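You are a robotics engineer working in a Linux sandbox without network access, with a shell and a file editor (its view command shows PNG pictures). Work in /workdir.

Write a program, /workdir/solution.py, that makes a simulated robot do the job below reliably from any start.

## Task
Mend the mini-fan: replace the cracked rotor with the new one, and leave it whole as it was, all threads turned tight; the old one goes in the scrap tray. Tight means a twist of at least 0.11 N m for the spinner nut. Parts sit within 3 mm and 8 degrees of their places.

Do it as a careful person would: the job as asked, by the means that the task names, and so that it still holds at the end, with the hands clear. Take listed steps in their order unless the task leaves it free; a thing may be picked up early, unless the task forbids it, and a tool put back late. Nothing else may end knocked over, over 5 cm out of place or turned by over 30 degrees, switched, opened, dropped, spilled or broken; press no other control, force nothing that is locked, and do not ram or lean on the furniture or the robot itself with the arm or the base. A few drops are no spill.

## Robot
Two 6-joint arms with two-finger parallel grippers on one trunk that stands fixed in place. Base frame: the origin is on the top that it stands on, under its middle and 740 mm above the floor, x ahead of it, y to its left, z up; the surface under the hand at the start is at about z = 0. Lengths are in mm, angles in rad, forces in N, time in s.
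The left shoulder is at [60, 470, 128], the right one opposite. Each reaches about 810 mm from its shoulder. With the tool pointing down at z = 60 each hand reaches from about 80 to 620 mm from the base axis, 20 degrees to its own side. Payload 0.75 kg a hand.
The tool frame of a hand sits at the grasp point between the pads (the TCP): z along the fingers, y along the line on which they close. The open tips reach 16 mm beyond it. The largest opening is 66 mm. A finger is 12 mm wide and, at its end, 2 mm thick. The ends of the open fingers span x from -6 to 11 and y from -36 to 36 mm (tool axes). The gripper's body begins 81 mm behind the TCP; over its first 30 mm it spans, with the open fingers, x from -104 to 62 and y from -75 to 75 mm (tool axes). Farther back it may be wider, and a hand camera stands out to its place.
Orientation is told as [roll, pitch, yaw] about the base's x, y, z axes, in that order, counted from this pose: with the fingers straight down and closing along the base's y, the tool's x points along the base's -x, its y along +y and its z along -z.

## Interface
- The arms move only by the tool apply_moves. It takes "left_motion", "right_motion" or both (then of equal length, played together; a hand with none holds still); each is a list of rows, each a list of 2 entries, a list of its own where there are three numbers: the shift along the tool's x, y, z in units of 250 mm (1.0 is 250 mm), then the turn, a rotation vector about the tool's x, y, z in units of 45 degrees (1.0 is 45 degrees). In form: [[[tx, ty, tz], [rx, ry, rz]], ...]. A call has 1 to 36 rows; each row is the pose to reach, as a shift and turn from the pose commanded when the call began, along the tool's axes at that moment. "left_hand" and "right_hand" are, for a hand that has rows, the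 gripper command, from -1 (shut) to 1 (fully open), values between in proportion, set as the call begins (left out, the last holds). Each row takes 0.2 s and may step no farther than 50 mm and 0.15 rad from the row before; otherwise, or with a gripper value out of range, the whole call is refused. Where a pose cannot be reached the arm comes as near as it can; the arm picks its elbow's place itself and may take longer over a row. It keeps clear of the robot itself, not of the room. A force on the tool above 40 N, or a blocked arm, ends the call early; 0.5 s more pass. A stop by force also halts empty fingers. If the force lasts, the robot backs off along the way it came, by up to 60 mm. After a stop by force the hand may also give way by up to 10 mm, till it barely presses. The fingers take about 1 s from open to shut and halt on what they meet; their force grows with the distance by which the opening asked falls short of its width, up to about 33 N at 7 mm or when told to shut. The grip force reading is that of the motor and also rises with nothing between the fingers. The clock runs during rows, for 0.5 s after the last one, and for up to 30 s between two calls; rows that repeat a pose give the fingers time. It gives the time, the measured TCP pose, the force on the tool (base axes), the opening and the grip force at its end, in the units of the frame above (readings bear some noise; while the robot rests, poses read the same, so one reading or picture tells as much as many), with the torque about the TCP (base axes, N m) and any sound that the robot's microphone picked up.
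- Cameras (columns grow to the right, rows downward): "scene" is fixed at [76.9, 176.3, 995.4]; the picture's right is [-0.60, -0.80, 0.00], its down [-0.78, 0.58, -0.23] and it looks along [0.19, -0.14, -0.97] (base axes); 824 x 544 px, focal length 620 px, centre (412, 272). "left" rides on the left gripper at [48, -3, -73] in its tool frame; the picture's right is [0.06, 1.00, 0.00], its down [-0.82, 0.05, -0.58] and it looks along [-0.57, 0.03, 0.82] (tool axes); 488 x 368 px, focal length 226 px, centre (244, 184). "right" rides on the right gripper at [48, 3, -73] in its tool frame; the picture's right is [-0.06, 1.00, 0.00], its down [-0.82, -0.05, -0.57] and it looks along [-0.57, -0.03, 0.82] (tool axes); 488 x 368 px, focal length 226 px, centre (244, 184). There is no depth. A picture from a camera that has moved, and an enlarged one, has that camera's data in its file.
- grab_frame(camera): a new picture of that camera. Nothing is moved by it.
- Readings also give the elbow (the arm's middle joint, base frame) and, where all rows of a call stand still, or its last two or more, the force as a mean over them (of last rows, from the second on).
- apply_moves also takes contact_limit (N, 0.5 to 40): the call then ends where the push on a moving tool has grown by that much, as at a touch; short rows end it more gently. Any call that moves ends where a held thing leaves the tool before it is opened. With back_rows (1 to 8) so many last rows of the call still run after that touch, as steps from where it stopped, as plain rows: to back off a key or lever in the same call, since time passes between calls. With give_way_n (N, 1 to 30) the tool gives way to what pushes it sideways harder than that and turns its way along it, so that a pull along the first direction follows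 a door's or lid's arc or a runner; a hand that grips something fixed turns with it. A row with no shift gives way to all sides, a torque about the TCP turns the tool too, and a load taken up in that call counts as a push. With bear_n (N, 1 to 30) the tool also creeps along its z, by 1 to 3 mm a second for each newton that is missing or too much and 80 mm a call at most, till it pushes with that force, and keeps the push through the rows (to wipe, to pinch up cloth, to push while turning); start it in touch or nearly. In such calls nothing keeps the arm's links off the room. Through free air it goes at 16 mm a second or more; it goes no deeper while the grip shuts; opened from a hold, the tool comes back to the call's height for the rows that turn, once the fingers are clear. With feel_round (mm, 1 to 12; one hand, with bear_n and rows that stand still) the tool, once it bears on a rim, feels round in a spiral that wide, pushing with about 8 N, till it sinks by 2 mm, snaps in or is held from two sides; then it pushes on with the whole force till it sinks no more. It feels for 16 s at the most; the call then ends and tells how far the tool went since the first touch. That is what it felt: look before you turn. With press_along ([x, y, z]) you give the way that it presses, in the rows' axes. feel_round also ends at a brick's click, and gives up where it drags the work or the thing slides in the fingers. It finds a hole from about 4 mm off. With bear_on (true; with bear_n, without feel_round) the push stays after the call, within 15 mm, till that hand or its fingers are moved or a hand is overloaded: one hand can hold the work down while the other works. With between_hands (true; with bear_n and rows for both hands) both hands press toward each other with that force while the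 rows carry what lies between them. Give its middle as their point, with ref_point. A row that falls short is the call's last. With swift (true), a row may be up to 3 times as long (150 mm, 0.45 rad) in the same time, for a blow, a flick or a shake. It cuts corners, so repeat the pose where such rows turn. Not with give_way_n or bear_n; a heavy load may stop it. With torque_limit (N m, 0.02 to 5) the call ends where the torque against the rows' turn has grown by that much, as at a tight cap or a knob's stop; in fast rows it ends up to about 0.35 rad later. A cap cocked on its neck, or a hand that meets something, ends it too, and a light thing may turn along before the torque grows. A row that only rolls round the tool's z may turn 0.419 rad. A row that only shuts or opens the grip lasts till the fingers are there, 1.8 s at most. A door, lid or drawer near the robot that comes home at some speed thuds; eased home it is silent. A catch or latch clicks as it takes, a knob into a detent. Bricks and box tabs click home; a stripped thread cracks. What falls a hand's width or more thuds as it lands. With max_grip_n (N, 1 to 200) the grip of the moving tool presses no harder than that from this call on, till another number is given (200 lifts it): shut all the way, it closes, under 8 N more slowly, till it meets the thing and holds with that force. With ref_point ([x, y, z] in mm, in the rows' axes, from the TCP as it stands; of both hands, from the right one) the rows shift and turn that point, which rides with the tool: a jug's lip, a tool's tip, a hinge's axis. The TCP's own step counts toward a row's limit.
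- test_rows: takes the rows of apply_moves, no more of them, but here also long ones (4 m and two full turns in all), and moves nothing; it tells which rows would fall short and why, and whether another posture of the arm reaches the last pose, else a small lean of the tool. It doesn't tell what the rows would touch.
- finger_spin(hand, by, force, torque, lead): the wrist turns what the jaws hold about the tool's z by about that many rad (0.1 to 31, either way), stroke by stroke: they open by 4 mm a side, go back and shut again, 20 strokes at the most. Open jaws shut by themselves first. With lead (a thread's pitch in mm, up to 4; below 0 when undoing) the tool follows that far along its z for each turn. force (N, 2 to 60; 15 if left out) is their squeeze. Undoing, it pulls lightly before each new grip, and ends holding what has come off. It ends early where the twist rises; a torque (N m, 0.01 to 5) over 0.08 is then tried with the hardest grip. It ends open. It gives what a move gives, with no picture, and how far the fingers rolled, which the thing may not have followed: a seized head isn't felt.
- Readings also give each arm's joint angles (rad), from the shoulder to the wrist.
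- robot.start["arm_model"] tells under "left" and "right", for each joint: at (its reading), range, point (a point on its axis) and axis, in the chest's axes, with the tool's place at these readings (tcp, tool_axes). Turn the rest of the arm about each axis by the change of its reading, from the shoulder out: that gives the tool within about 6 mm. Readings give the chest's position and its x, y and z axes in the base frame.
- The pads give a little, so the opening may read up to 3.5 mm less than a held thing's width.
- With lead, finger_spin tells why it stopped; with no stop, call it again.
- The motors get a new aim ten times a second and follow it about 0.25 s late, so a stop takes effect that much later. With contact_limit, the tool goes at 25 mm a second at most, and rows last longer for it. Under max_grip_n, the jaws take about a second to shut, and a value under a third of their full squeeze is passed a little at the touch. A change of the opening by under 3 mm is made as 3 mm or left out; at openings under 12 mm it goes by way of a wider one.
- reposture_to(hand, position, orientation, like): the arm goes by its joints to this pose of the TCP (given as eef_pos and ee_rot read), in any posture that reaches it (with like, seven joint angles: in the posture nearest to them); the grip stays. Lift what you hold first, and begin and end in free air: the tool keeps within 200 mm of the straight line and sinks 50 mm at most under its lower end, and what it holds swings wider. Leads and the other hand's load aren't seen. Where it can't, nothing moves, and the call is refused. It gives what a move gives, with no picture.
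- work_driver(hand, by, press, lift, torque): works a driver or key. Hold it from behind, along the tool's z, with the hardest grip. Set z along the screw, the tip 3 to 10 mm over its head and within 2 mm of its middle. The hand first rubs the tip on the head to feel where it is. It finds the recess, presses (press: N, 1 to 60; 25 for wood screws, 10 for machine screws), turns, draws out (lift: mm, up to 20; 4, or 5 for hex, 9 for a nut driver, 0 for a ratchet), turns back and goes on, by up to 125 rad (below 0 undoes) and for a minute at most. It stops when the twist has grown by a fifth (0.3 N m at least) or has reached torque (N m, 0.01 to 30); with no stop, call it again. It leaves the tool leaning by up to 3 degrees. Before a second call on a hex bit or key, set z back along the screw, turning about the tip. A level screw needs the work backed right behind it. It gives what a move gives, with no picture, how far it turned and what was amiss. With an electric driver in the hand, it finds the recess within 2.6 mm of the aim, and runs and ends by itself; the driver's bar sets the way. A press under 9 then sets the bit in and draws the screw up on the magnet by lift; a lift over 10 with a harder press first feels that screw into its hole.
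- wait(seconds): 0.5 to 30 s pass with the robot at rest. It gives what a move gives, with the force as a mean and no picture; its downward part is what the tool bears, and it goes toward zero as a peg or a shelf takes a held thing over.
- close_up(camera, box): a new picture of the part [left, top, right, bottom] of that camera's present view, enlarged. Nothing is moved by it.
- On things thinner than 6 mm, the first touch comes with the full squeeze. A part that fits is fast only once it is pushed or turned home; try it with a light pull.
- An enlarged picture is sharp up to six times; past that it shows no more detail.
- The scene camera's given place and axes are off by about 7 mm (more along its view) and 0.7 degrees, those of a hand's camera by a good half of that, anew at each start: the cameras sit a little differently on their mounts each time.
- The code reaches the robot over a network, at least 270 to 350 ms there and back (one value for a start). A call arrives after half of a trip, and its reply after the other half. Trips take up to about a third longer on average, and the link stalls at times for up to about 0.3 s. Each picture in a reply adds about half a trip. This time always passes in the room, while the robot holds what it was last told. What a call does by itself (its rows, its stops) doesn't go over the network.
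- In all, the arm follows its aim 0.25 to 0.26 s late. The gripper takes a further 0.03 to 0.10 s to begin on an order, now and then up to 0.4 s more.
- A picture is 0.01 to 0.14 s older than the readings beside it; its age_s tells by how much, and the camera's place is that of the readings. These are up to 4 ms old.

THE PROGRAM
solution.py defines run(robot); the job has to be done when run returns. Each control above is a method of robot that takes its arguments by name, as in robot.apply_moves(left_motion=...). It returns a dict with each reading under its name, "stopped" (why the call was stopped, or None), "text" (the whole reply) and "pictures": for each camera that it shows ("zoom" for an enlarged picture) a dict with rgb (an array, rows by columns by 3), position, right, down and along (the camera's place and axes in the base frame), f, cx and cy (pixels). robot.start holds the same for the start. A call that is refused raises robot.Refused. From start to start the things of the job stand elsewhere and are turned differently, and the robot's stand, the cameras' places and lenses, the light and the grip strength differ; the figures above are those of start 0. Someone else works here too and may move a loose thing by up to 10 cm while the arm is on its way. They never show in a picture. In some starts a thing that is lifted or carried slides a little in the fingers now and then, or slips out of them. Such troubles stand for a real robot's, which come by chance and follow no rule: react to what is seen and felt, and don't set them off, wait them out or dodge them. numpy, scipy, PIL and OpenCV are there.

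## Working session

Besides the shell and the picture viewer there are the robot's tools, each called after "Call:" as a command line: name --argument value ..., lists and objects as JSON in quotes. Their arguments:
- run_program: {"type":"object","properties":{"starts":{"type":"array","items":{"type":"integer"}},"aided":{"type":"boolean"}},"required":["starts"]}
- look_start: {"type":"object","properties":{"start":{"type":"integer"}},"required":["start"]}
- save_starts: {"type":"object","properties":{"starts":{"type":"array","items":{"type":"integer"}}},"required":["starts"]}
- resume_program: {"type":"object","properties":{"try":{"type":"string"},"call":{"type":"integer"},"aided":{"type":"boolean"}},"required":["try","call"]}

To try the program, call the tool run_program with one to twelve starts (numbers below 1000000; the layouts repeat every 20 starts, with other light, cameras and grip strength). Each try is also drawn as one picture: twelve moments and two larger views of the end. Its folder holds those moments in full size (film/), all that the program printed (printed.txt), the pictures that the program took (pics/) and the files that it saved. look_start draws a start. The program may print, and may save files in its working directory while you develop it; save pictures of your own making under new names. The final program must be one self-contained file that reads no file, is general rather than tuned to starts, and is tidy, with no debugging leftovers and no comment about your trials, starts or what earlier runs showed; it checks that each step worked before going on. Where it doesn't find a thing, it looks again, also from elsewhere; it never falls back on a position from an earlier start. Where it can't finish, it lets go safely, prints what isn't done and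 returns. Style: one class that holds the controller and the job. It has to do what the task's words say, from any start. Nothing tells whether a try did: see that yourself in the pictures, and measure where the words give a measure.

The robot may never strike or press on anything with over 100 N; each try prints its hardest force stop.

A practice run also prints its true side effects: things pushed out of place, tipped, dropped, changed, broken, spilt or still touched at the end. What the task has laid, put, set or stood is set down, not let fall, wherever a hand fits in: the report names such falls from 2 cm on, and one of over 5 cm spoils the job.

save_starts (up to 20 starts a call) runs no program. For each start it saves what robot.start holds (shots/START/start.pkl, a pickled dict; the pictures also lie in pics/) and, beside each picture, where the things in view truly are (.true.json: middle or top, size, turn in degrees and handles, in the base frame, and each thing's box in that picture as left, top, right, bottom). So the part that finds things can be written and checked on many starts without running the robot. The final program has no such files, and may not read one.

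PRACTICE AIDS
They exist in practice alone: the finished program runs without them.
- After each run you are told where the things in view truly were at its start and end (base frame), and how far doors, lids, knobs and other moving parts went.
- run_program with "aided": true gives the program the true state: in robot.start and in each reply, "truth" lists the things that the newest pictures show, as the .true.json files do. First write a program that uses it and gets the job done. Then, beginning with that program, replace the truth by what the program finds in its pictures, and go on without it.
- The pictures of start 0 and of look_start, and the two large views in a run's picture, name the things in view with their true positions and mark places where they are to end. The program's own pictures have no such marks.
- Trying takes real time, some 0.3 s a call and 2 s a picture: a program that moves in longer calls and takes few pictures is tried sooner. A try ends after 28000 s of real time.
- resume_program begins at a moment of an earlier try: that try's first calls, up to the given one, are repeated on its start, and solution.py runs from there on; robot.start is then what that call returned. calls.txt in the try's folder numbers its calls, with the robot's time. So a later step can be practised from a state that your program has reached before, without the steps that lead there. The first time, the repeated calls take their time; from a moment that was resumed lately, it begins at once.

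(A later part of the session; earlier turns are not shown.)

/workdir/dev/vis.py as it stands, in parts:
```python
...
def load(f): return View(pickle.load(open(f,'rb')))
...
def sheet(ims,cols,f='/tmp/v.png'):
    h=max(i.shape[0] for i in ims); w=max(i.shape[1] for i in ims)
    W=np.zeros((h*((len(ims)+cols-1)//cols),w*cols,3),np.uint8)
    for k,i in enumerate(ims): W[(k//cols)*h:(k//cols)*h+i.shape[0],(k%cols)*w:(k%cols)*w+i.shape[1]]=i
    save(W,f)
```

```bash
cd /workdir && ls && ls dev runs && cat dev/base.py dev/kin.py dev/ctl.py dev/mk.sh
```

```text
dev
pics
runs
shots
solution.py
start0
dev:
a1.py
a2.py
a3.py
a4.py
a5.py
base.py
ctl.py
e1.py
e10.py
e11.py
e12.py
e13.py
e2.py
e3.py
e4.py
e5.py
e6.py
e7.py
e8.py
e9.py
fit.py
kin.py
mk.sh
sh.py
vis.py

runs:
002_start16
003_start3
004_start3
005_start3
006_start3
007_start3
008_start3
009_start3
010_start3
011_start3
012_start3
013_start3
014_start3
015_start3
016_start0
016_start1
016_start11
016_start16
016_start18
016_start19
016_start2
016_start4
016_start5
016_start6
016_start7
016_start9
import numpy as np, pickle, cv2
from scipy.spatial.transform import Rotation as Rot
R0=np.diag([-1.,1.,-1.])
def rpy(a): return Rot.from_euler('xyz',a).as_matrix()@R0
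class Dev:
    def __init__(s,robot):
        s.r=robot; s.last=robot.start; s.log=[]; s.n=0
        s.cmd={h:s.pose(h) for h in('left','right')} if 'left_eef_pos' in s.last else None
    def pose(s,h): return np.array(s.last[h+'_eef_pos'],float), rpy(s.last[h+'_ee_rot'])
    def call(s,name,tag='',show=None,**k):
        r=getattr(s.r,name)(**k)
        if 'left_eef_pos' in r: s.last=r
        s.log.append((name,tag,k,{a:b for a,b in r.items() if a!='pictures'}))
        if show: s.show(show,tag)
        return r
    def show(s,h,tag=''):
        r=s.last
        std=('stops so far','t','text','pictures','truth','chest position','chest axes','stopped')
        extra={k:v for k,v in r.items() if k not in std and not k.startswith(('left_','right_')) and 'joints allow' not in k and not k.startswith('stopped in')}
        print(f"{tag:14s} t={r['t']} p={r[h+'_eef_pos']} d={np.round(np.array(r[h+'_eef_pos'])-s.cmd[h][0],1)} r={r[h+'_ee_rot']} F={r[h+'_ft_force']} M={r[h+'_moment']} gap={r[h+'_finger_gap']} g={r[h+'_grasp_force']}",r['stopped'] or '',extra or '')
    def rows(s,h,p,R,step=30,turn=0.12,hold=0):
        p0,Rc=s.cmd[h]
        d=Rc.T@(np.asarray(p,float)-p0); w=Rot.from_matrix(Rc.T@R).as_rotvec()
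        n=int(max(1,np.ceil(np.linalg.norm(d)/step),np.ceil(np.linalg.norm(w)/turn)))
        rows=[[(d*i/n/250).tolist(),(w*i/n/(np.pi/4)).tolist()] for i in range(1,n+1)]
        return rows+[rows[-1]]*hold
    def go(s,h,p=None,R=None,step=30,hold=0,tag='go',grip=None,**k):
        if p is None: p=s.cmd[h][0]
        if R is None: R=s.cmd[h][1]
        k[h+'_motion']=s.rows(h,p,R,step,hold=hold)
        if grip is not None: k[h+'_hand']=grip
        r=s.call('apply_moves',tag,**k)
        s.cmd[h]=(np.asarray(p,float),R)
        s.show(h,tag)
        if r['stopped']: s.cmd[h]=s.pose(h)
        return r
    def by(s,h,d,**k): return s.go(h,s.cmd[h][0]+np.asarray(d,float),**k)
    def pic(s,cam,tag,box=None):
        r=s.r.close_up(camera=cam,box=[int(b) for b in box]) if box is not None else s.r.grab_frame(camera=cam)
        p=r['pictures']['zoom' if box is not None else cam]
        q=dict(p); q['state']={a:b for a,b in s.last.items() if a!='pictures'}; q['truth']=r.get('truth'); q['cam']=cam
        pickle.dump(q,open(f'p_{tag}.pkl','wb'))
        cv2.imwrite(f'p_{tag}.png',p['rgb'][...,::-1])
        return p
    def truth(s,name,r=None):
        t=(r or s.last)['truth']; t=t['things'] if isinstance(t,dict) else t
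        for x in t:
            if x['name']==name and 'centre' in x: return x
    def save(s): pickle.dump(s.log,open('log.pkl','wb'))
import numpy as np
from scipy.spatial.transform import Rotation as Rot
J6=[0,1,3,4,5,6]
class Kin:
    def __init__(s,m,chest):
        s.at=np.array(m['at'])[J6]; s.pt=np.array(m['point'])[J6]+chest; s.ax=np.array(m['axis'])[J6]
        s.ax/=np.linalg.norm(s.ax,axis=1)[:,None]
        s.tcp=np.array(m['tcp'])+chest; s.R=Rot.from_matrix(np.array(m['tool_axes']).T).as_matrix()
        s.lim=np.array(m['range'])[J6]
    def fk(s,q,jac=False):
        R=np.eye(3); t=np.zeros(3); P=[];A=[]
        for i in range(6):
            P.append(R@s.pt[i]+t); A.append(R@s.ax[i])
            Q=Rot.from_rotvec(s.ax[i]*(q[i]-s.at[i])).as_matrix()
            t=t+R@(s.pt[i]-Q@s.pt[i]); R=R@Q
        p=R@s.tcp+t; Rt=R@s.R
        if jac: return p,Rt,np.array([np.r_[np.cross(a,p-o),a] for a,o in zip(A,P)]).T
        return p,Rt
    def ik(s,p,R,q):
        q=np.array(q,float)
        for _ in range(60):
            p0,Rc,J=s.fk(q,True)
            e=np.r_[p-p0,200*Rot.from_matrix(R@Rc.T).as_rotvec()]; J=J*np.array([1,1,1,200,200,200])[:,None]
            if np.abs(e).max()<1e-3: break
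            d=np.linalg.solve(J.T@J+4*np.eye(6),J.T@e)
            q+=d*min(1,0.3/np.abs(d).max())
        return q
import os,pickle
LEAD_UP=np.array([.003,.011,.003,.005,.006,.006]); LEAD_DN=np.array([-.002,-.025,-.007,-.003,-.004,-.004])
MODEL=MODELSTR
class Dev2(Dev):
    def __init__(s,robot):
        super().__init__(robot)
        am=robot.start.get('arm_model',MODEL)
        s.K={h:Kin(am[h],np.array([0,0,128.])) for h in('left','right')}
        s.qc={h:s.q(h) for h in s.K}
    def q(s,h):
        return s.K[h].ik(*s.pose(h),np.array(s.last[h+'_joint angles'])[J6])
    def sync(s,h):
        s.qc[h]=s.q(h); s.cmd[h]=s.K[h].fk(s.qc[h])
    def move(s,h,p=None,R=None,step=25,hold=1,tag='move',grip=None,**k):
        K=s.K[h]; p0,Rm=s.pose(h); q=s.q(h); q0=q.copy()
        p=p0 if p is None else np.asarray(p,float); R=Rm if R is None else R
        w=Rot.from_matrix(R@Rm.T).as_rotvec()
        n=int(max(1,np.ceil(np.linalg.norm(p-p0)/step),np.ceil(np.linalg.norm(w)/0.1)))
        pc,Rc=K.fk(s.qc[h]); lead=s.qc[h]-q; rows=[]; at=q.copy(); way=np.zeros(6)
        for i in range(1,n+1):
            q=K.ik(p0+(p-p0)*i/n,Rot.from_rotvec(w*i/n).as_matrix()@Rm,q)
            up=q-at>0.002; dn=q-at<-0.002
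            c=np.where(up,q+LEAD_UP,np.where(dn,q+LEAD_DN,at+lead))
            at=np.where(up|dn,q,at); lead=c-at; way=np.where(up,1,np.where(dn,-1,way))
            pi,Ri=K.fk(c)
            rows.append([(Rc.T@(pi-pc)/250).tolist(),(Rot.from_matrix(Rc.T@Ri).as_rotvec()/(np.pi/4)).tolist()])
        k[h+'_motion']=rows+[rows[-1]]*hold
        if grip is not None: k[h+'_hand']=grip
        r=s.call('apply_moves',tag,**k)
        s.qc[h]=c; s.cmd[h]=(p,R); s.show(h,tag)
        if r['stopped']: s.sync(h)
        else:
            qm=s.q(h); l=np.clip(c-qm,LEAD_DN-.003,LEAD_UP+.003)
            sliding=(way!=0)&(np.sign(qm-q0)==way)&(np.abs(qm-q0)>.004)
            s.qc[h]=qm+np.where(sliding,0.7*np.where(way>0,LEAD_UP,LEAD_DN)+0.3*l,l)
        return r
    def reach(s,h,p,R,tol=1.5,tag='reach',**k):
        for i in range(5):
            s.move(h,p,R,tag=tag,**k)
            if np.linalg.norm(s.pose(h)[0]-p)<tol: break
    def nudge(s,h,d,w=(0,0,0),n=1,hold=0,tag='nudge',**k):
        R=s.pose(h)[1]; d=R.T@np.array(d,float); w=R.T@np.array(w,float)
        rows=[[(d*i/n/250).tolist(),(w*i/n/(np.pi/4)).tolist()] for i in range(1,n+1)]
        k[h+'_motion']=rows+[rows[-1]]*hold
        pc,Rc=s.K[h].fk(s.qc[h]); s.qc[h]=s.K[h].ik(pc+Rc@d,Rc@Rot.from_rotvec(w).as_matrix(),s.qc[h])
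        return s.call('apply_moves',tag,show=h,**k)
    def hand(s,h,gap,n=5,tag='hand',**k):
        k[h+'_motion']=[[[0,0,0],[0,0,0]]]*n; k[h+'_hand']=gap/33-1
        r=s.call('apply_moves',tag,show=h,**k); return r
    def shot(s,cam,tag,P,half):
        p=s.r.grab_frame(camera=cam)['pictures'][cam]; H,W=p['rgb'].shape[:2]
        d=np.asarray(P,float)-p['position']; z=d@p['along']
        u=p['cx']+p['f']*(d@p['right'])/z; v=p['cy']+p['f']*(d@p['down'])/z; a=min(H/2,p['f']*half/z); b=a*W/H
        u=np.clip(u,b,W-b); v=np.clip(v,a,H-a)
        return s.pic(cam,tag,[u-b,v-a,u+b,v+a])
def side(h,target,dist,z,tilt=45):
    sh=np.array([60,470 if h=='left' else -470]); d=np.asarray(target[:2])-sh; az=np.arctan2(d[1],d[0])
    R=Rot.from_euler('yz',[-np.radians(tilt),az]).as_matrix()@R0
    return np.r_[np.asarray(target[:2])-dist*d/np.linalg.norm(d),z],R
def T(D,*names):
    print('   ',[(n[:9],x['centre'],x['yaw'],x['tilt']) for n in names for x in [D.truth(n)] if x])
def helperR(sg,tilt=58): return Rot.from_euler('yz',[-np.radians(tilt),sg*np.pi/2]).as_matrix()@R0

def start(robot):
    if 'left_eef_pos' not in robot.start: robot.start=robot.wait(seconds=.5)
    return Dev2(robot)
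def roll(D,h,a,per=0.4,dz=0,hold=1,tag='roll',**k):
    n=int(np.ceil(abs(a)/per))
    rows=[[[0,0,dz*i/n/250],[0,0,a*i/n/(np.pi/4)]] for i in range(1,n+1)]
    k[h+'_motion']=rows+[rows[-1]]*hold
    r=D.call('apply_moves',tag,**k)
    D.qc[h][5]=D.q(h)[5]
    print(f"{tag} {a:.2f} p={r[h+'_eef_pos']} r={r[h+'_ee_rot']} q6={r[h+'_joint angles'][6]} F={r[h+'_ft_force']} Mz={r[h+'_moment'][2]} gap={r[h+'_finger_gap']}",r['stopped'] or '',r.get('heard',''))
    return r
def setdown(D,h,xy,z,gap,R=R0):
    D.move(h,[xy[0],xy[1],150],R,step=40); D.move(h,[xy[0],xy[1],z+15],R,step=30)
    r=D.nudge(h,[0,0,-35],n=12,contact_limit=4); print('   touch',r[h+'_eef_pos'],r[h+'_ft_force'],r['stopped']); D.sync(h)
    D.hand(h,gap,n=2); p=D.pose(h)[0]; D.move(h,p+[0,0,30],R)
def zoom(D,h,tag,P,half):
    p,R=D.pose(h); sg=1 if h=='left' else -1
    cam=p+R@[47.7,-2.8*sg,-73.35]; C=np.array([[.06*sg,.998,0],[-.817,.049*sg,-.575],[-.574,.034*sg,.818]])@R.T
    q=C@(np.asarray(P,float)-cam); u=244+225.6*q[0]/q[2]; v=184+225.6*q[1]/q[2]; a=min(184,225.6*half/q[2]); b=a*488/368
    u=np.clip(u,b,488-b); v=np.clip(v,a,368-a)
    return D.pic(h,tag,[u-b,v-a,u+b,v+a])
#!/bin/bash
cd /workdir
python3 - "$1" <<'P'
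import pickle,sys
m=pickle.load(open('shots/3/start.pkl','rb'))['arm_model']
t=''.join(open(f'dev/{n}.py').read() for n in('base','kin','ctl',sys.argv[1])).replace('MODELSTR',repr(m))
open('solution.py','w').write(t)
P
```

```bash
cd /workdir && cat dev/fit.py dev/sh.py dev/vis.py dev/a5.py; ls runs/016_start0; nproc; free -g
```

```text
import numpy as np, cv2
from scipy.spatial.transform import Rotation as Rot

def unit(v): return v/np.linalg.norm(v,axis=-1,keepdims=True)
def turn(w): return Rot.from_rotvec(w).as_matrix()

class View:
    def __init__(s,p,shift=np.zeros(3)):
        s.rgb=p['rgb']; s.pos=np.array(p['position'],float)+shift
        s.R=Rot.from_matrix(np.array([p['right'],p['down'],p['along']])).as_matrix()
        s.f=p['f']; s.c=np.array([p['cx'],p['cy']])-0.5; s.p=p; s.cache={}
        s.free=np.ones(s.rgb.shape[:2],np.uint8)
    def project(s,P):
        q=(np.asarray(P,float)-s.pos)@s.R.T
        return s.c+s.f*q[...,:2]/np.maximum(q[...,2:],1.0)
    def ray(s,uv):
        uv=np.asarray(uv,float)
        return unit(np.concatenate([(uv-s.c)/s.f,np.ones(uv.shape[:-1]+(1,))],-1)@s.R)
    def on_z(s,uv,z):
        d=s.ray(uv); return s.pos+d*((z-s.pos[2])/d[...,2:])
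    def channel(s,name):
        if name not in s.cache:
            im=cv2.GaussianBlur(s.rgb.astype(np.float32),(0,0),0.9); r,g,b=im[...,0],im[...,1],im[...,2]; t=r+g+b+45
            s.cache[name]={'light':lambda:np.log(t),'warm':lambda:3*(r-b)/t,'red':lambda:5*(r-g)/t,'blue':lambda:3*(b-r)/t,'yellow':lambda:5*(g-b)/t}[name]()
        return s.cache[name]
    def sample(s,img,uv):
        uv=uv.astype(np.float32); return cv2.remap(img,uv[...,0],uv[...,1],cv2.INTER_LINEAR,borderMode=cv2.BORDER_CONSTANT,borderValue=0)

def outline(model,pos,R,eye):
    """model rows: radius,height,side,channel,kind ; returns points, outward normals(3d tangent), row index"""
    P=[];T=[];I=[]
    for i,(r,z,side,ch,kind) in enumerate(model):
        a=np.linspace(0,2*np.pi,int(np.clip(r*5,24,160)),endpoint=False)
        n=np.c_[np.cos(a),np.sin(a),0*a]; p=n*r+[0,0,z]
        facing=np.sum(n*unit((eye-pos)@R-p),1)
        k={'all':facing<2,'near':facing>0.08,'far':facing<0.0}[side]
        P.append(p[k]); T.append(n[k]); I.append(np.full(k.sum(),i))
    return np.vstack(P),np.vstack(T),np.concatenate(I)

def edges(v,model,pos,R,reach):
    P,N,I=outline(model,pos,R,v.pos)
    W=pos+P@R.T; uv=v.project(W)
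    t=unit(v.project(W+np.cross([0,0,1],N)@R.T*0.1)-uv); n=np.c_[t[:,1],-t[:,0]]
    n*=np.sign(np.sum(n*(v.project(W+N@R.T*0.1)-uv),1))[:,None]
    scale=v.f/np.maximum((W-v.pos)@v.R[2],1)
    m=int(np.clip(reach*np.median(scale),3,70))+2
    s=np.arange(-m,m+1.)
    grid=uv[:,None]+s[None,:,None]*n[:,None]
    ok=v.sample(v.free,grid)>0
    E=np.zeros(grid.shape[:2],np.float32)
    for i,(r,z,side,ch,kind) in enumerate(model):
        k=I==i
        if not k.any(): continue
        img=v.channel(ch); prof=sum(v.sample(img,grid[k]+j*t[k,None]) for j in(-1.5,0,1.5))/3
        if kind=='wire':
            w=max(1,int(round(0.9*np.median(scale[k])+0.5)))
            e=np.minimum(prof-np.roll(prof,w,1),prof-np.roll(prof,-w,1))*0.3+(2*prof-np.roll(prof,w,1)-np.roll(prof,-w,1))*0.1; e[:,:w]=0; e[:,-w:]=0
        else:
            g=(np.roll(prof,1,1)-np.roll(prof,-1,1))/2
            e={'in':g,'out':-g,'any':np.abs(g)}[kind]
        E[k]=e
    good=ok&np.roll(ok,2,1)&np.roll(ok,-2,1); good[:,:1]=False; good[:,-1:]=False
    E=np.where(good,np.maximum(E,0),0)
    J=np.zeros((len(W),6))
    for j in range(3):
        e=np.eye(3)[j]
        J[:,j]=np.sum(n*(v.project(W+e*0.05)-uv),1)/0.05
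        J[:,3+j]=np.sum(n*(v.project(W+np.cross(e,W-pos)*1e-3)-uv),1)/1e-3
    keep=good[:,m]|(good.mean(1)>0.5)
    return dict(E=E[keep],J=J[keep],uv=uv[keep],n=n[keep],I=I[keep],m=m,scale=scale[keep],W=W[keep])

def peaks(E,m,floor=0.012):
    a,b,c=E[:,:-2],E[:,1:-1],E[:,2:]
    pk=(b>a)&(b>=c)&(b>floor)&(a>0)&(c>0)
    off=np.arange(1,E.shape[1]-1)-m+0.5*(a-c)/np.minimum(a-2*b+c,-1e-9)
    st=np.where(pk,b,0); o=np.argsort(-st,1)[:,:4]
    st=np.take_along_axis(st,o,1); off=np.take_along_axis(off,o,1)
    w=st/(st+0.03)*np.sqrt(st/(st[:,:1]+1e-9))
    return np.where(st>0,off,1e3),w

def fit(views,model,pos,R,sp=5.0,st=0.05,rng=None):
    rng=np.random.default_rng(0)
    pos0,R0=np.array(pos,float),R; pos=pos0.copy()
    size=max(m[0] for m in model)
    reach=2*sp+st*size
    for it in range(7):
        D=[edges(v,model,pos,R,reach) for v in views]
        B=np.zeros((6,5)); B[:3,:3]=np.eye(3)*sp; B[3:,3:]=R[:,:2]*st
        pk=[peaks(d['E'],d['m']) for d in D]
        off=np.vstack([p[0] for p in pk]); w=np.vstack([p[1] for p in pk]); J=np.vstack([d['J'] for d in D])@B
        if (w[:,0]>0).sum()<12: return None
        x0=np.r_[(pos-pos0)/sp,np.cross(R0[:,2],R[:,2])@R[:,:2]/st]
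        x=np.zeros(5); tol=2.0 if it<2 else 1.2
        if it<2:
            pr=(w/w.sum()).ravel(); pick=rng.choice(w.size,(1500,5),p=pr); A=J[pick//4]; y=off.ravel()[pick]
            X=np.linalg.solve(A.transpose(0,2,1)@A+np.eye(5),((A.transpose(0,2,1)@y[...,None])[...,0]-x0)[...,None])[...,0]
            X[0]=0
            pred=(X@J.T).astype(np.float32)
            sc=(w[None].astype(np.float32)*np.maximum(0,1-((pred[...,None]-off[None].astype(np.float32))/(tol*1.3))**2)).max(2).sum(1)
            sc=sc*(1-0.01*((X+x0)**2).sum(1))
            x=X[np.argmax(sc)]
        for _ in range(6):
            res=off-(J@x)[:,None]; ww=w*np.maximum(0,1-(res/(tol*1.5))**2)**2
            k=np.argmax(ww,1); i=np.arange(len(k)); wk=ww[i,k]; y=np.where(wk>0,off[i,k],0)
            H=J.T@(J*wk[:,None])+np.eye(5)*2
            x=np.linalg.solve(H,J.T@(wk*y)-2*x0)
        d=B@x; pos=pos+d[:3]; R=turn(d[3:])@R
        reach=max(reach*0.35,0.8)
    res=res[i,k]; inl=(wk>0)&(np.abs(res)<1.0)
    I=np.concatenate([d['I'] for d in D]); sc=np.concatenate([d['scale'] for d in D])
    return dict(pos=pos,R=R,q=inl.mean(),n=inl.sum(),rms=np.sqrt(np.mean(res[inl]**2)) if inl.any() else 9,I=I,inl=inl,res=res,scale=sc,D=D,y=y,sd=np.sqrt(np.diag(B@np.linalg.inv(H)@B.T)))

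def draw(v,F,model,k=1.5):
    g=min(2.2,235/np.percentile(v.rgb,99.5))
    im=cv2.resize(np.clip(v.rgb*g,0,255).astype(np.uint8),None,fx=k,fy=k,interpolation=cv2.INTER_CUBIC)
    if F is None: return im
    d=edges(v,model,F['pos'],F['R'],1); off,w=peaks(d['E'],d['m']); ok=((np.abs(off)<1)&(w>0)).any(1)
    for (u,x),o in zip((d['uv']+0.5)*k,ok): cv2.circle(im,(int(u),int(x)),1,(0,255,0) if o else (255,0,255),-1)
    return im
import sys; sys.path.insert(0,'/workdir/dev')
from vis import *
d=sys.argv[1]; cols=int(sys.argv[2]); k=float(sys.argv[3]); ims=[]
for n in sys.argv[4:]:
    v=load(f'{d}/p_{n}.pkl'); im=v.rgb
    g=min(2.2,235/np.percentile(im,99.5)); im=np.clip(im*g,0,255).astype(np.uint8)
    im=cv2.resize(im,None,fx=k*488/im.shape[1],fy=k*488/im.shape[1],interpolation=cv2.INTER_CUBIC)
    if 'side' in n: im=np.ascontiguousarray(im[::-1,::-1])
    cv2.putText(im,n,(4,14),0,0.5,(255,255,0),1); ims.append(im)
sheet(ims,cols)
import numpy as np, cv2, pickle
from scipy.spatial.transform import Rotation as Rot
from scipy.ndimage import map_coordinates
class View:
    def __init__(s,p):
        s.rgb=p['rgb']; s.pos=np.array(p['position'],float)
        s.R=Rot.from_matrix(np.array([p['right'],p['down'],p['along']])).as_matrix()
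        s.f=p['f']; s.c=np.array([p['cx'],p['cy']]); s.p=p
    def project(s,P):
        q=(np.asarray(P,float)-s.pos)@s.R.T
        return s.c+s.f*q[...,:2]/q[...,2:]
    def ray(s,uv):
        uv=np.asarray(uv,float)
        d=np.concatenate([(uv-s.c)/s.f,np.ones(uv.shape[:-1]+(1,))],-1)@s.R
        return d/np.linalg.norm(d,axis=-1,keepdims=True)
    def on_z(s,uv,z):
        d=s.ray(uv); return s.pos+d*((z-s.pos[2])/d[...,2:])
def load(f): return View(pickle.load(open(f,'rb')))
def circle(c,tilt,r,z,n=90):
    t=np.linspace(0,2*np.pi,n,endpoint=False)
    Q=Rot.from_rotvec([tilt[0],tilt[1],0]).as_matrix()
    return np.asarray(c)+np.c_[r*np.cos(t),r*np.sin(t),np.full(n,z)]@Q.T
def big(v,k=2): return cv2.resize(v.rgb,None,fx=k,fy=k,interpolation=cv2.INTER_CUBIC)
def dots(im,uv,k,col=(0,255,0)):
    for u,w in uv*k:
        if 0<=u<im.shape[1] and 0<=w<im.shape[0]: im[int(w),int(u)]=col
def save(im,f='/tmp/v.png'): cv2.imwrite(f,np.ascontiguousarray(im[...,::-1]))
def sheet(ims,cols,f='/tmp/v.png'):
    h=max(i.shape[0] for i in ims); w=max(i.shape[1] for i in ims)
    W=np.zeros((h*((len(ims)+cols-1)//cols),w*cols,3),np.uint8)
    for k,i in enumerate(ims): W[(k//cols)*h:(k//cols)*h+i.shape[0],(k%cols)*w:(k%cols)*w+i.shape[1]]=i
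    save(W,f)
import sys; sys.path.insert(0,'/workdir/dev')
from fit import *; from vis import sheet; import pickle
from scipy.optimize import minimize
np.set_printoptions(precision=3,suppress=True,linewidth=200)
R0=np.diag([-1.,1,-1])
for h in('left','right'):
    A=[];Q=[]
    for s in range(20):
        d=pickle.load(open(f'shots/{s}/start.pkl','rb')); v=View(d['pictures'][h]); R=Rot.from_euler('xyz',d[h+'_ee_rot']).as_matrix()@R0
        A.append(R.T@(v.pos-d[h+'_eef_pos'])); Q.append(v.R@R)
    print(h,np.mean(A,0),np.std(A,0)); print(np.mean(Q,0),np.std(Q,0).max())
def L(f):
    p=pickle.load(open('runs/'+f+'.pkl','rb')); v=View(p); st=p['state']; h=p['cam']
    v.Rt=Rot.from_euler('xyz',st[h+'_ee_rot']).as_matrix()@R0; v.tcp=v.pos-v.Rt@[47.6,-3.3 if h=='left' else 3.3,-73]; v.gap=st[h+'_finger_gap']; return v
V=[L(f) for f in('010_start3/p_nut0','003_start3/p_c','015_start3/p_sh0','014_start3/p_heldcol')]
def poly(v,x,sg,part):
    g=v.gap/2; a,b,c,e,f_,z2=x[3:9]
    if part==0: P=[(6,0,16),(-6,0,16),(6,e,16),(-6,e,16),(-a,0,-40),(b,0,-40),(b,c,-40),(-a,c,-40)]
    else: P=[(f_,5,z2),(f_,50,z2),(-30,5,-60),(-30,50,-60),(f_,5,-60),(f_,50,-60)]
    P=np.array(P,float); P[:,1]=sg*(P[:,1]+g)
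    return cv2.convexHull(v.project(v.tcp+(P-x[:3])@v.Rt.T).astype(np.float32))
x=np.array([0,0,0,14,14,22,1.5,14,-38.])
ims=[]
for v in V:
    im=draw(v,None,None)
    for sg in(-1,1):
        for part in(0,1): cv2.polylines(im,[np.int32((poly(v,x,sg,part)+.5)*1.5)],True,(0,255,0))
    ims.append(im)
sheet(ims,2)
calls.txt
film
film.png
log.pkl
p_g0.pkl
p_g0.png
p_g1.pkl
p_g1.png
p_g1z.pkl
p_g1z.png
p_left_f36.pkl
p_left_f36.png
p_left_f66.pkl
p_left_f66.png
p_new0.pkl
p_new0.png
p_new1.pkl
p_new1.png
p_new1z.pkl
p_new1z.png
p_right_f36.pkl
p_right_f36.png
p_right_f66.pkl
p_right_f66.png
p_scene.pkl
p_scene.png
p_side_h0.pkl
p_side_h0.png
p_side_h1.pkl
p_side_h1.png
p_tray0.pkl
p_tray0.png
pics
printed.txt
solution.py
2
               total        used        free      shared  buff/cache   available
Mem:               3           0           3           0           0           3
Swap:              0           0           0
```

```bash
cd /workdir && cat dev/e13.py; python3 dev/sh.py runs/016_start0 4 0.95 left_f66 left_f36 right_f66 right_f36 new0 new1 new1z tray0 g0 g1 g1z side_h1
```

```text
def run(robot):
    D=start(robot); D.show=lambda *a:None
    fan=np.array(D.truth('mini-fan')['centre'])*[1,1,0]
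    t=robot.start['truth']; new=np.array(D.truth('new rotor')['centre'])*[1,1,0]; tray=fan+[0,-265,0]
    w,hp=('left','right') if fan[1]>0 else ('right','left')
    for h,sg in(('left',1),('right',-1)):
        D.move(h,[150,280*sg,220],R0,step=40)
        D.pic(h,h+'_f66',[122,100,366,284]); D.hand(h,36,n=2); D.pic(h,h+'_f36',[164,110,324,231]); D.hand(h,66,n=2)
    D.pic('scene','scene')
    D.move('left',new+[0,0,200],R0,step=40); D.move('left',new+[0,0,130],R0); D.pic('left','new0'); D.move('left',new+[0,0,65],R0); D.pic('left','new1'); zoom(D,'left','new1z',new+[0,0,32],32)
    D.move('left',new+[0,0,200],R0);D.move('left',[200,280,220],R0,step=40)
    D.move('right',tray+[0,0,170],R0,step=40); D.pic('right','tray0'); D.move('right',[200,-280,220],R0,step=40)
    D.move(w,fan+[0,0,190],R0,step=40); D.pic(w,'g0'); D.move(w,fan+[0,0,163],R0); D.pic(w,'g1'); zoom(D,w,'g1z',fan+[0,0,131],35)
    sg=1 if hp=='right' else -1; R=helperR(sg,60); piv=fan+[0,-82*sg,69]
    D.move(hp,piv+[0,-110*sg,130],R,step=40); D.move(hp,piv-R[:,2]*55,R); D.pic(hp,'side_h0'); zoom(D,hp,'side_h1',piv,35)
    D.save()
```

View /tmp/v.png

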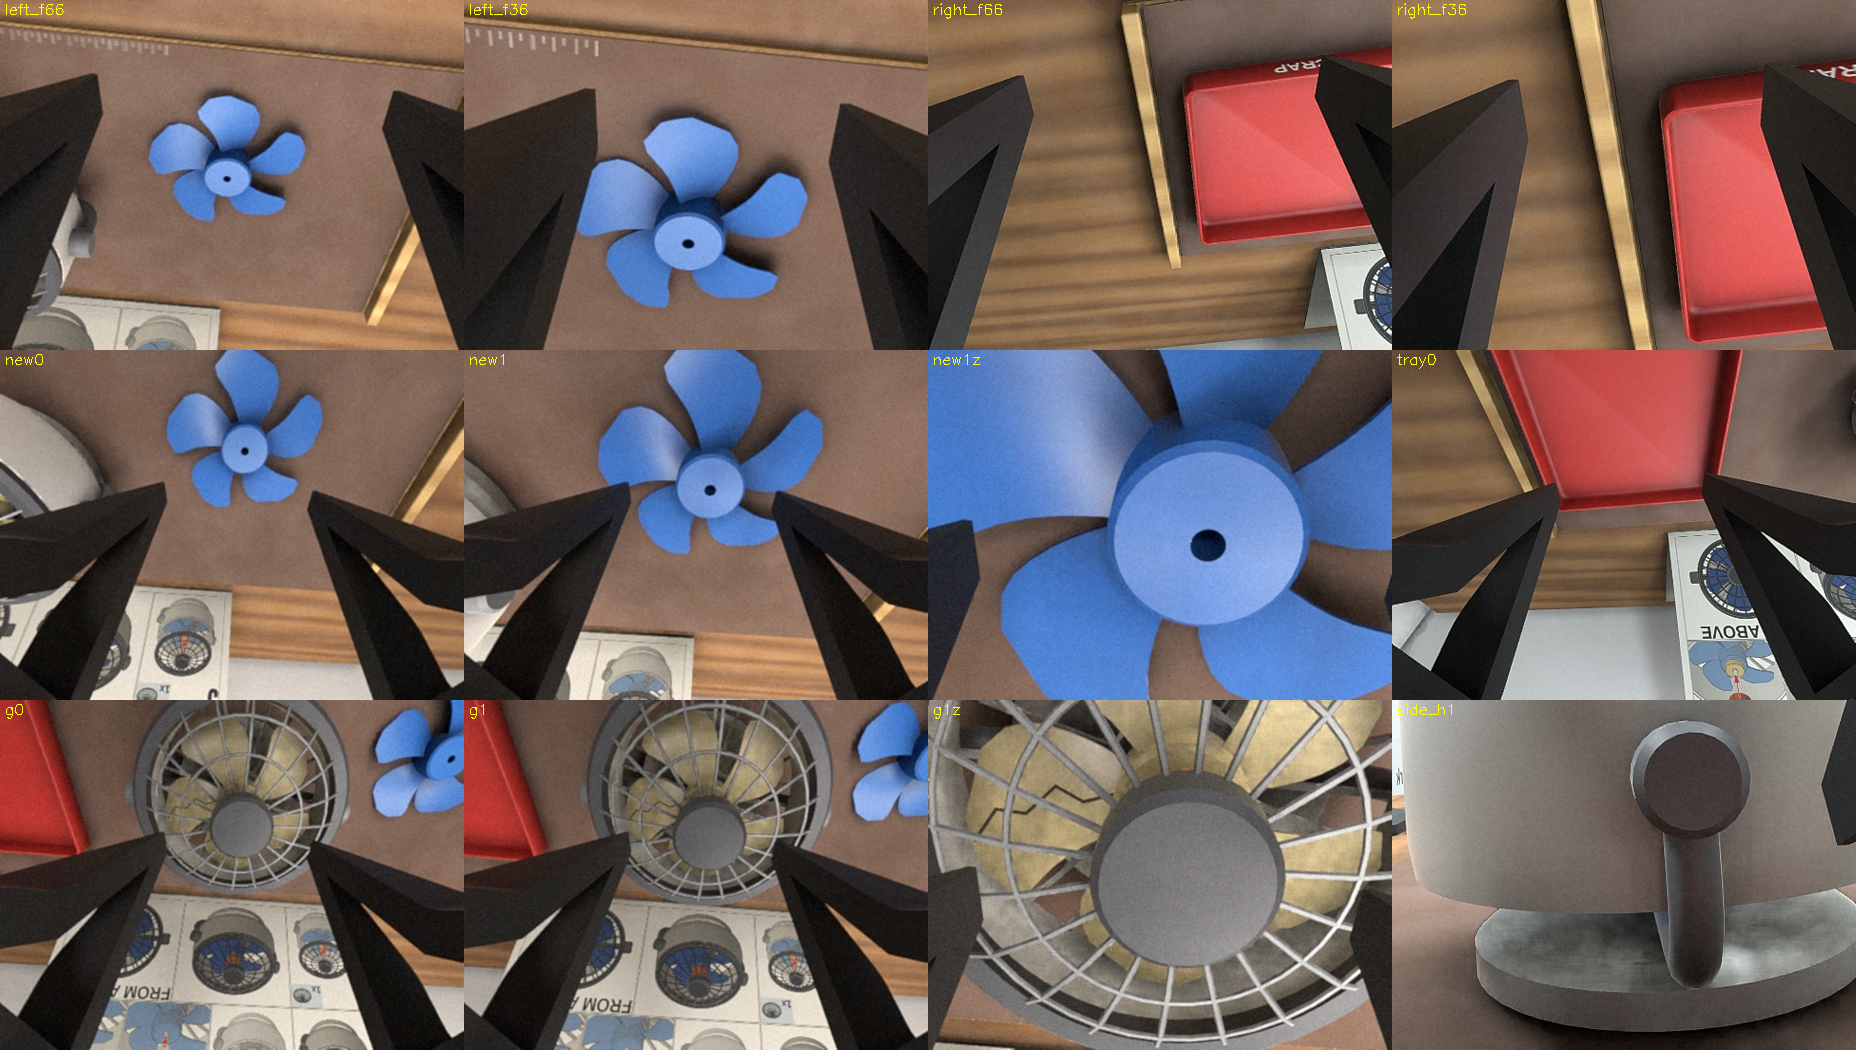

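```bash
cd /workdir && cat > dev/sh2.py <<'E'
import sys,glob; sys.path.insert(0,'/workdir/dev')
from vis import *
pat=sys.argv[1]; cols=int(sys.argv[2]); k=float(sys.argv[3]); ims=[]
for d in sorted(glob.glob(pat),key=lambda x:int(x.split('start')[-1])):
  for n in sys.argv[4:]:
    try: v=load(f'{d}/p_{n}.pkl')
    except FileNotFoundError: continue
    im=v.rgb
    im=cv2.resize(im,None,fx=k*488/im.shape[1],fy=k*488/im.shape[1],interpolation=cv2.INTER_AREA)
    if 'side' in n: im=np.ascontiguousarray(im[::-1,::-1])
    cv2.putText(im,d.split('start')[-1]+' '+n,(4,14),0,0.5,(255,255,0),1); ims.append(im)
sheet(ims,cols)
E
python3 dev/sh2.py 'runs/016_*' 4 0.95 g1; cp /tmp/v.png /tmp/v1.png; python3 dev/sh2.py 'runs/016_*' 3 1.3 scene; cp /tmp/v.png /tmp/v2.png
```

```text
(no output)
```

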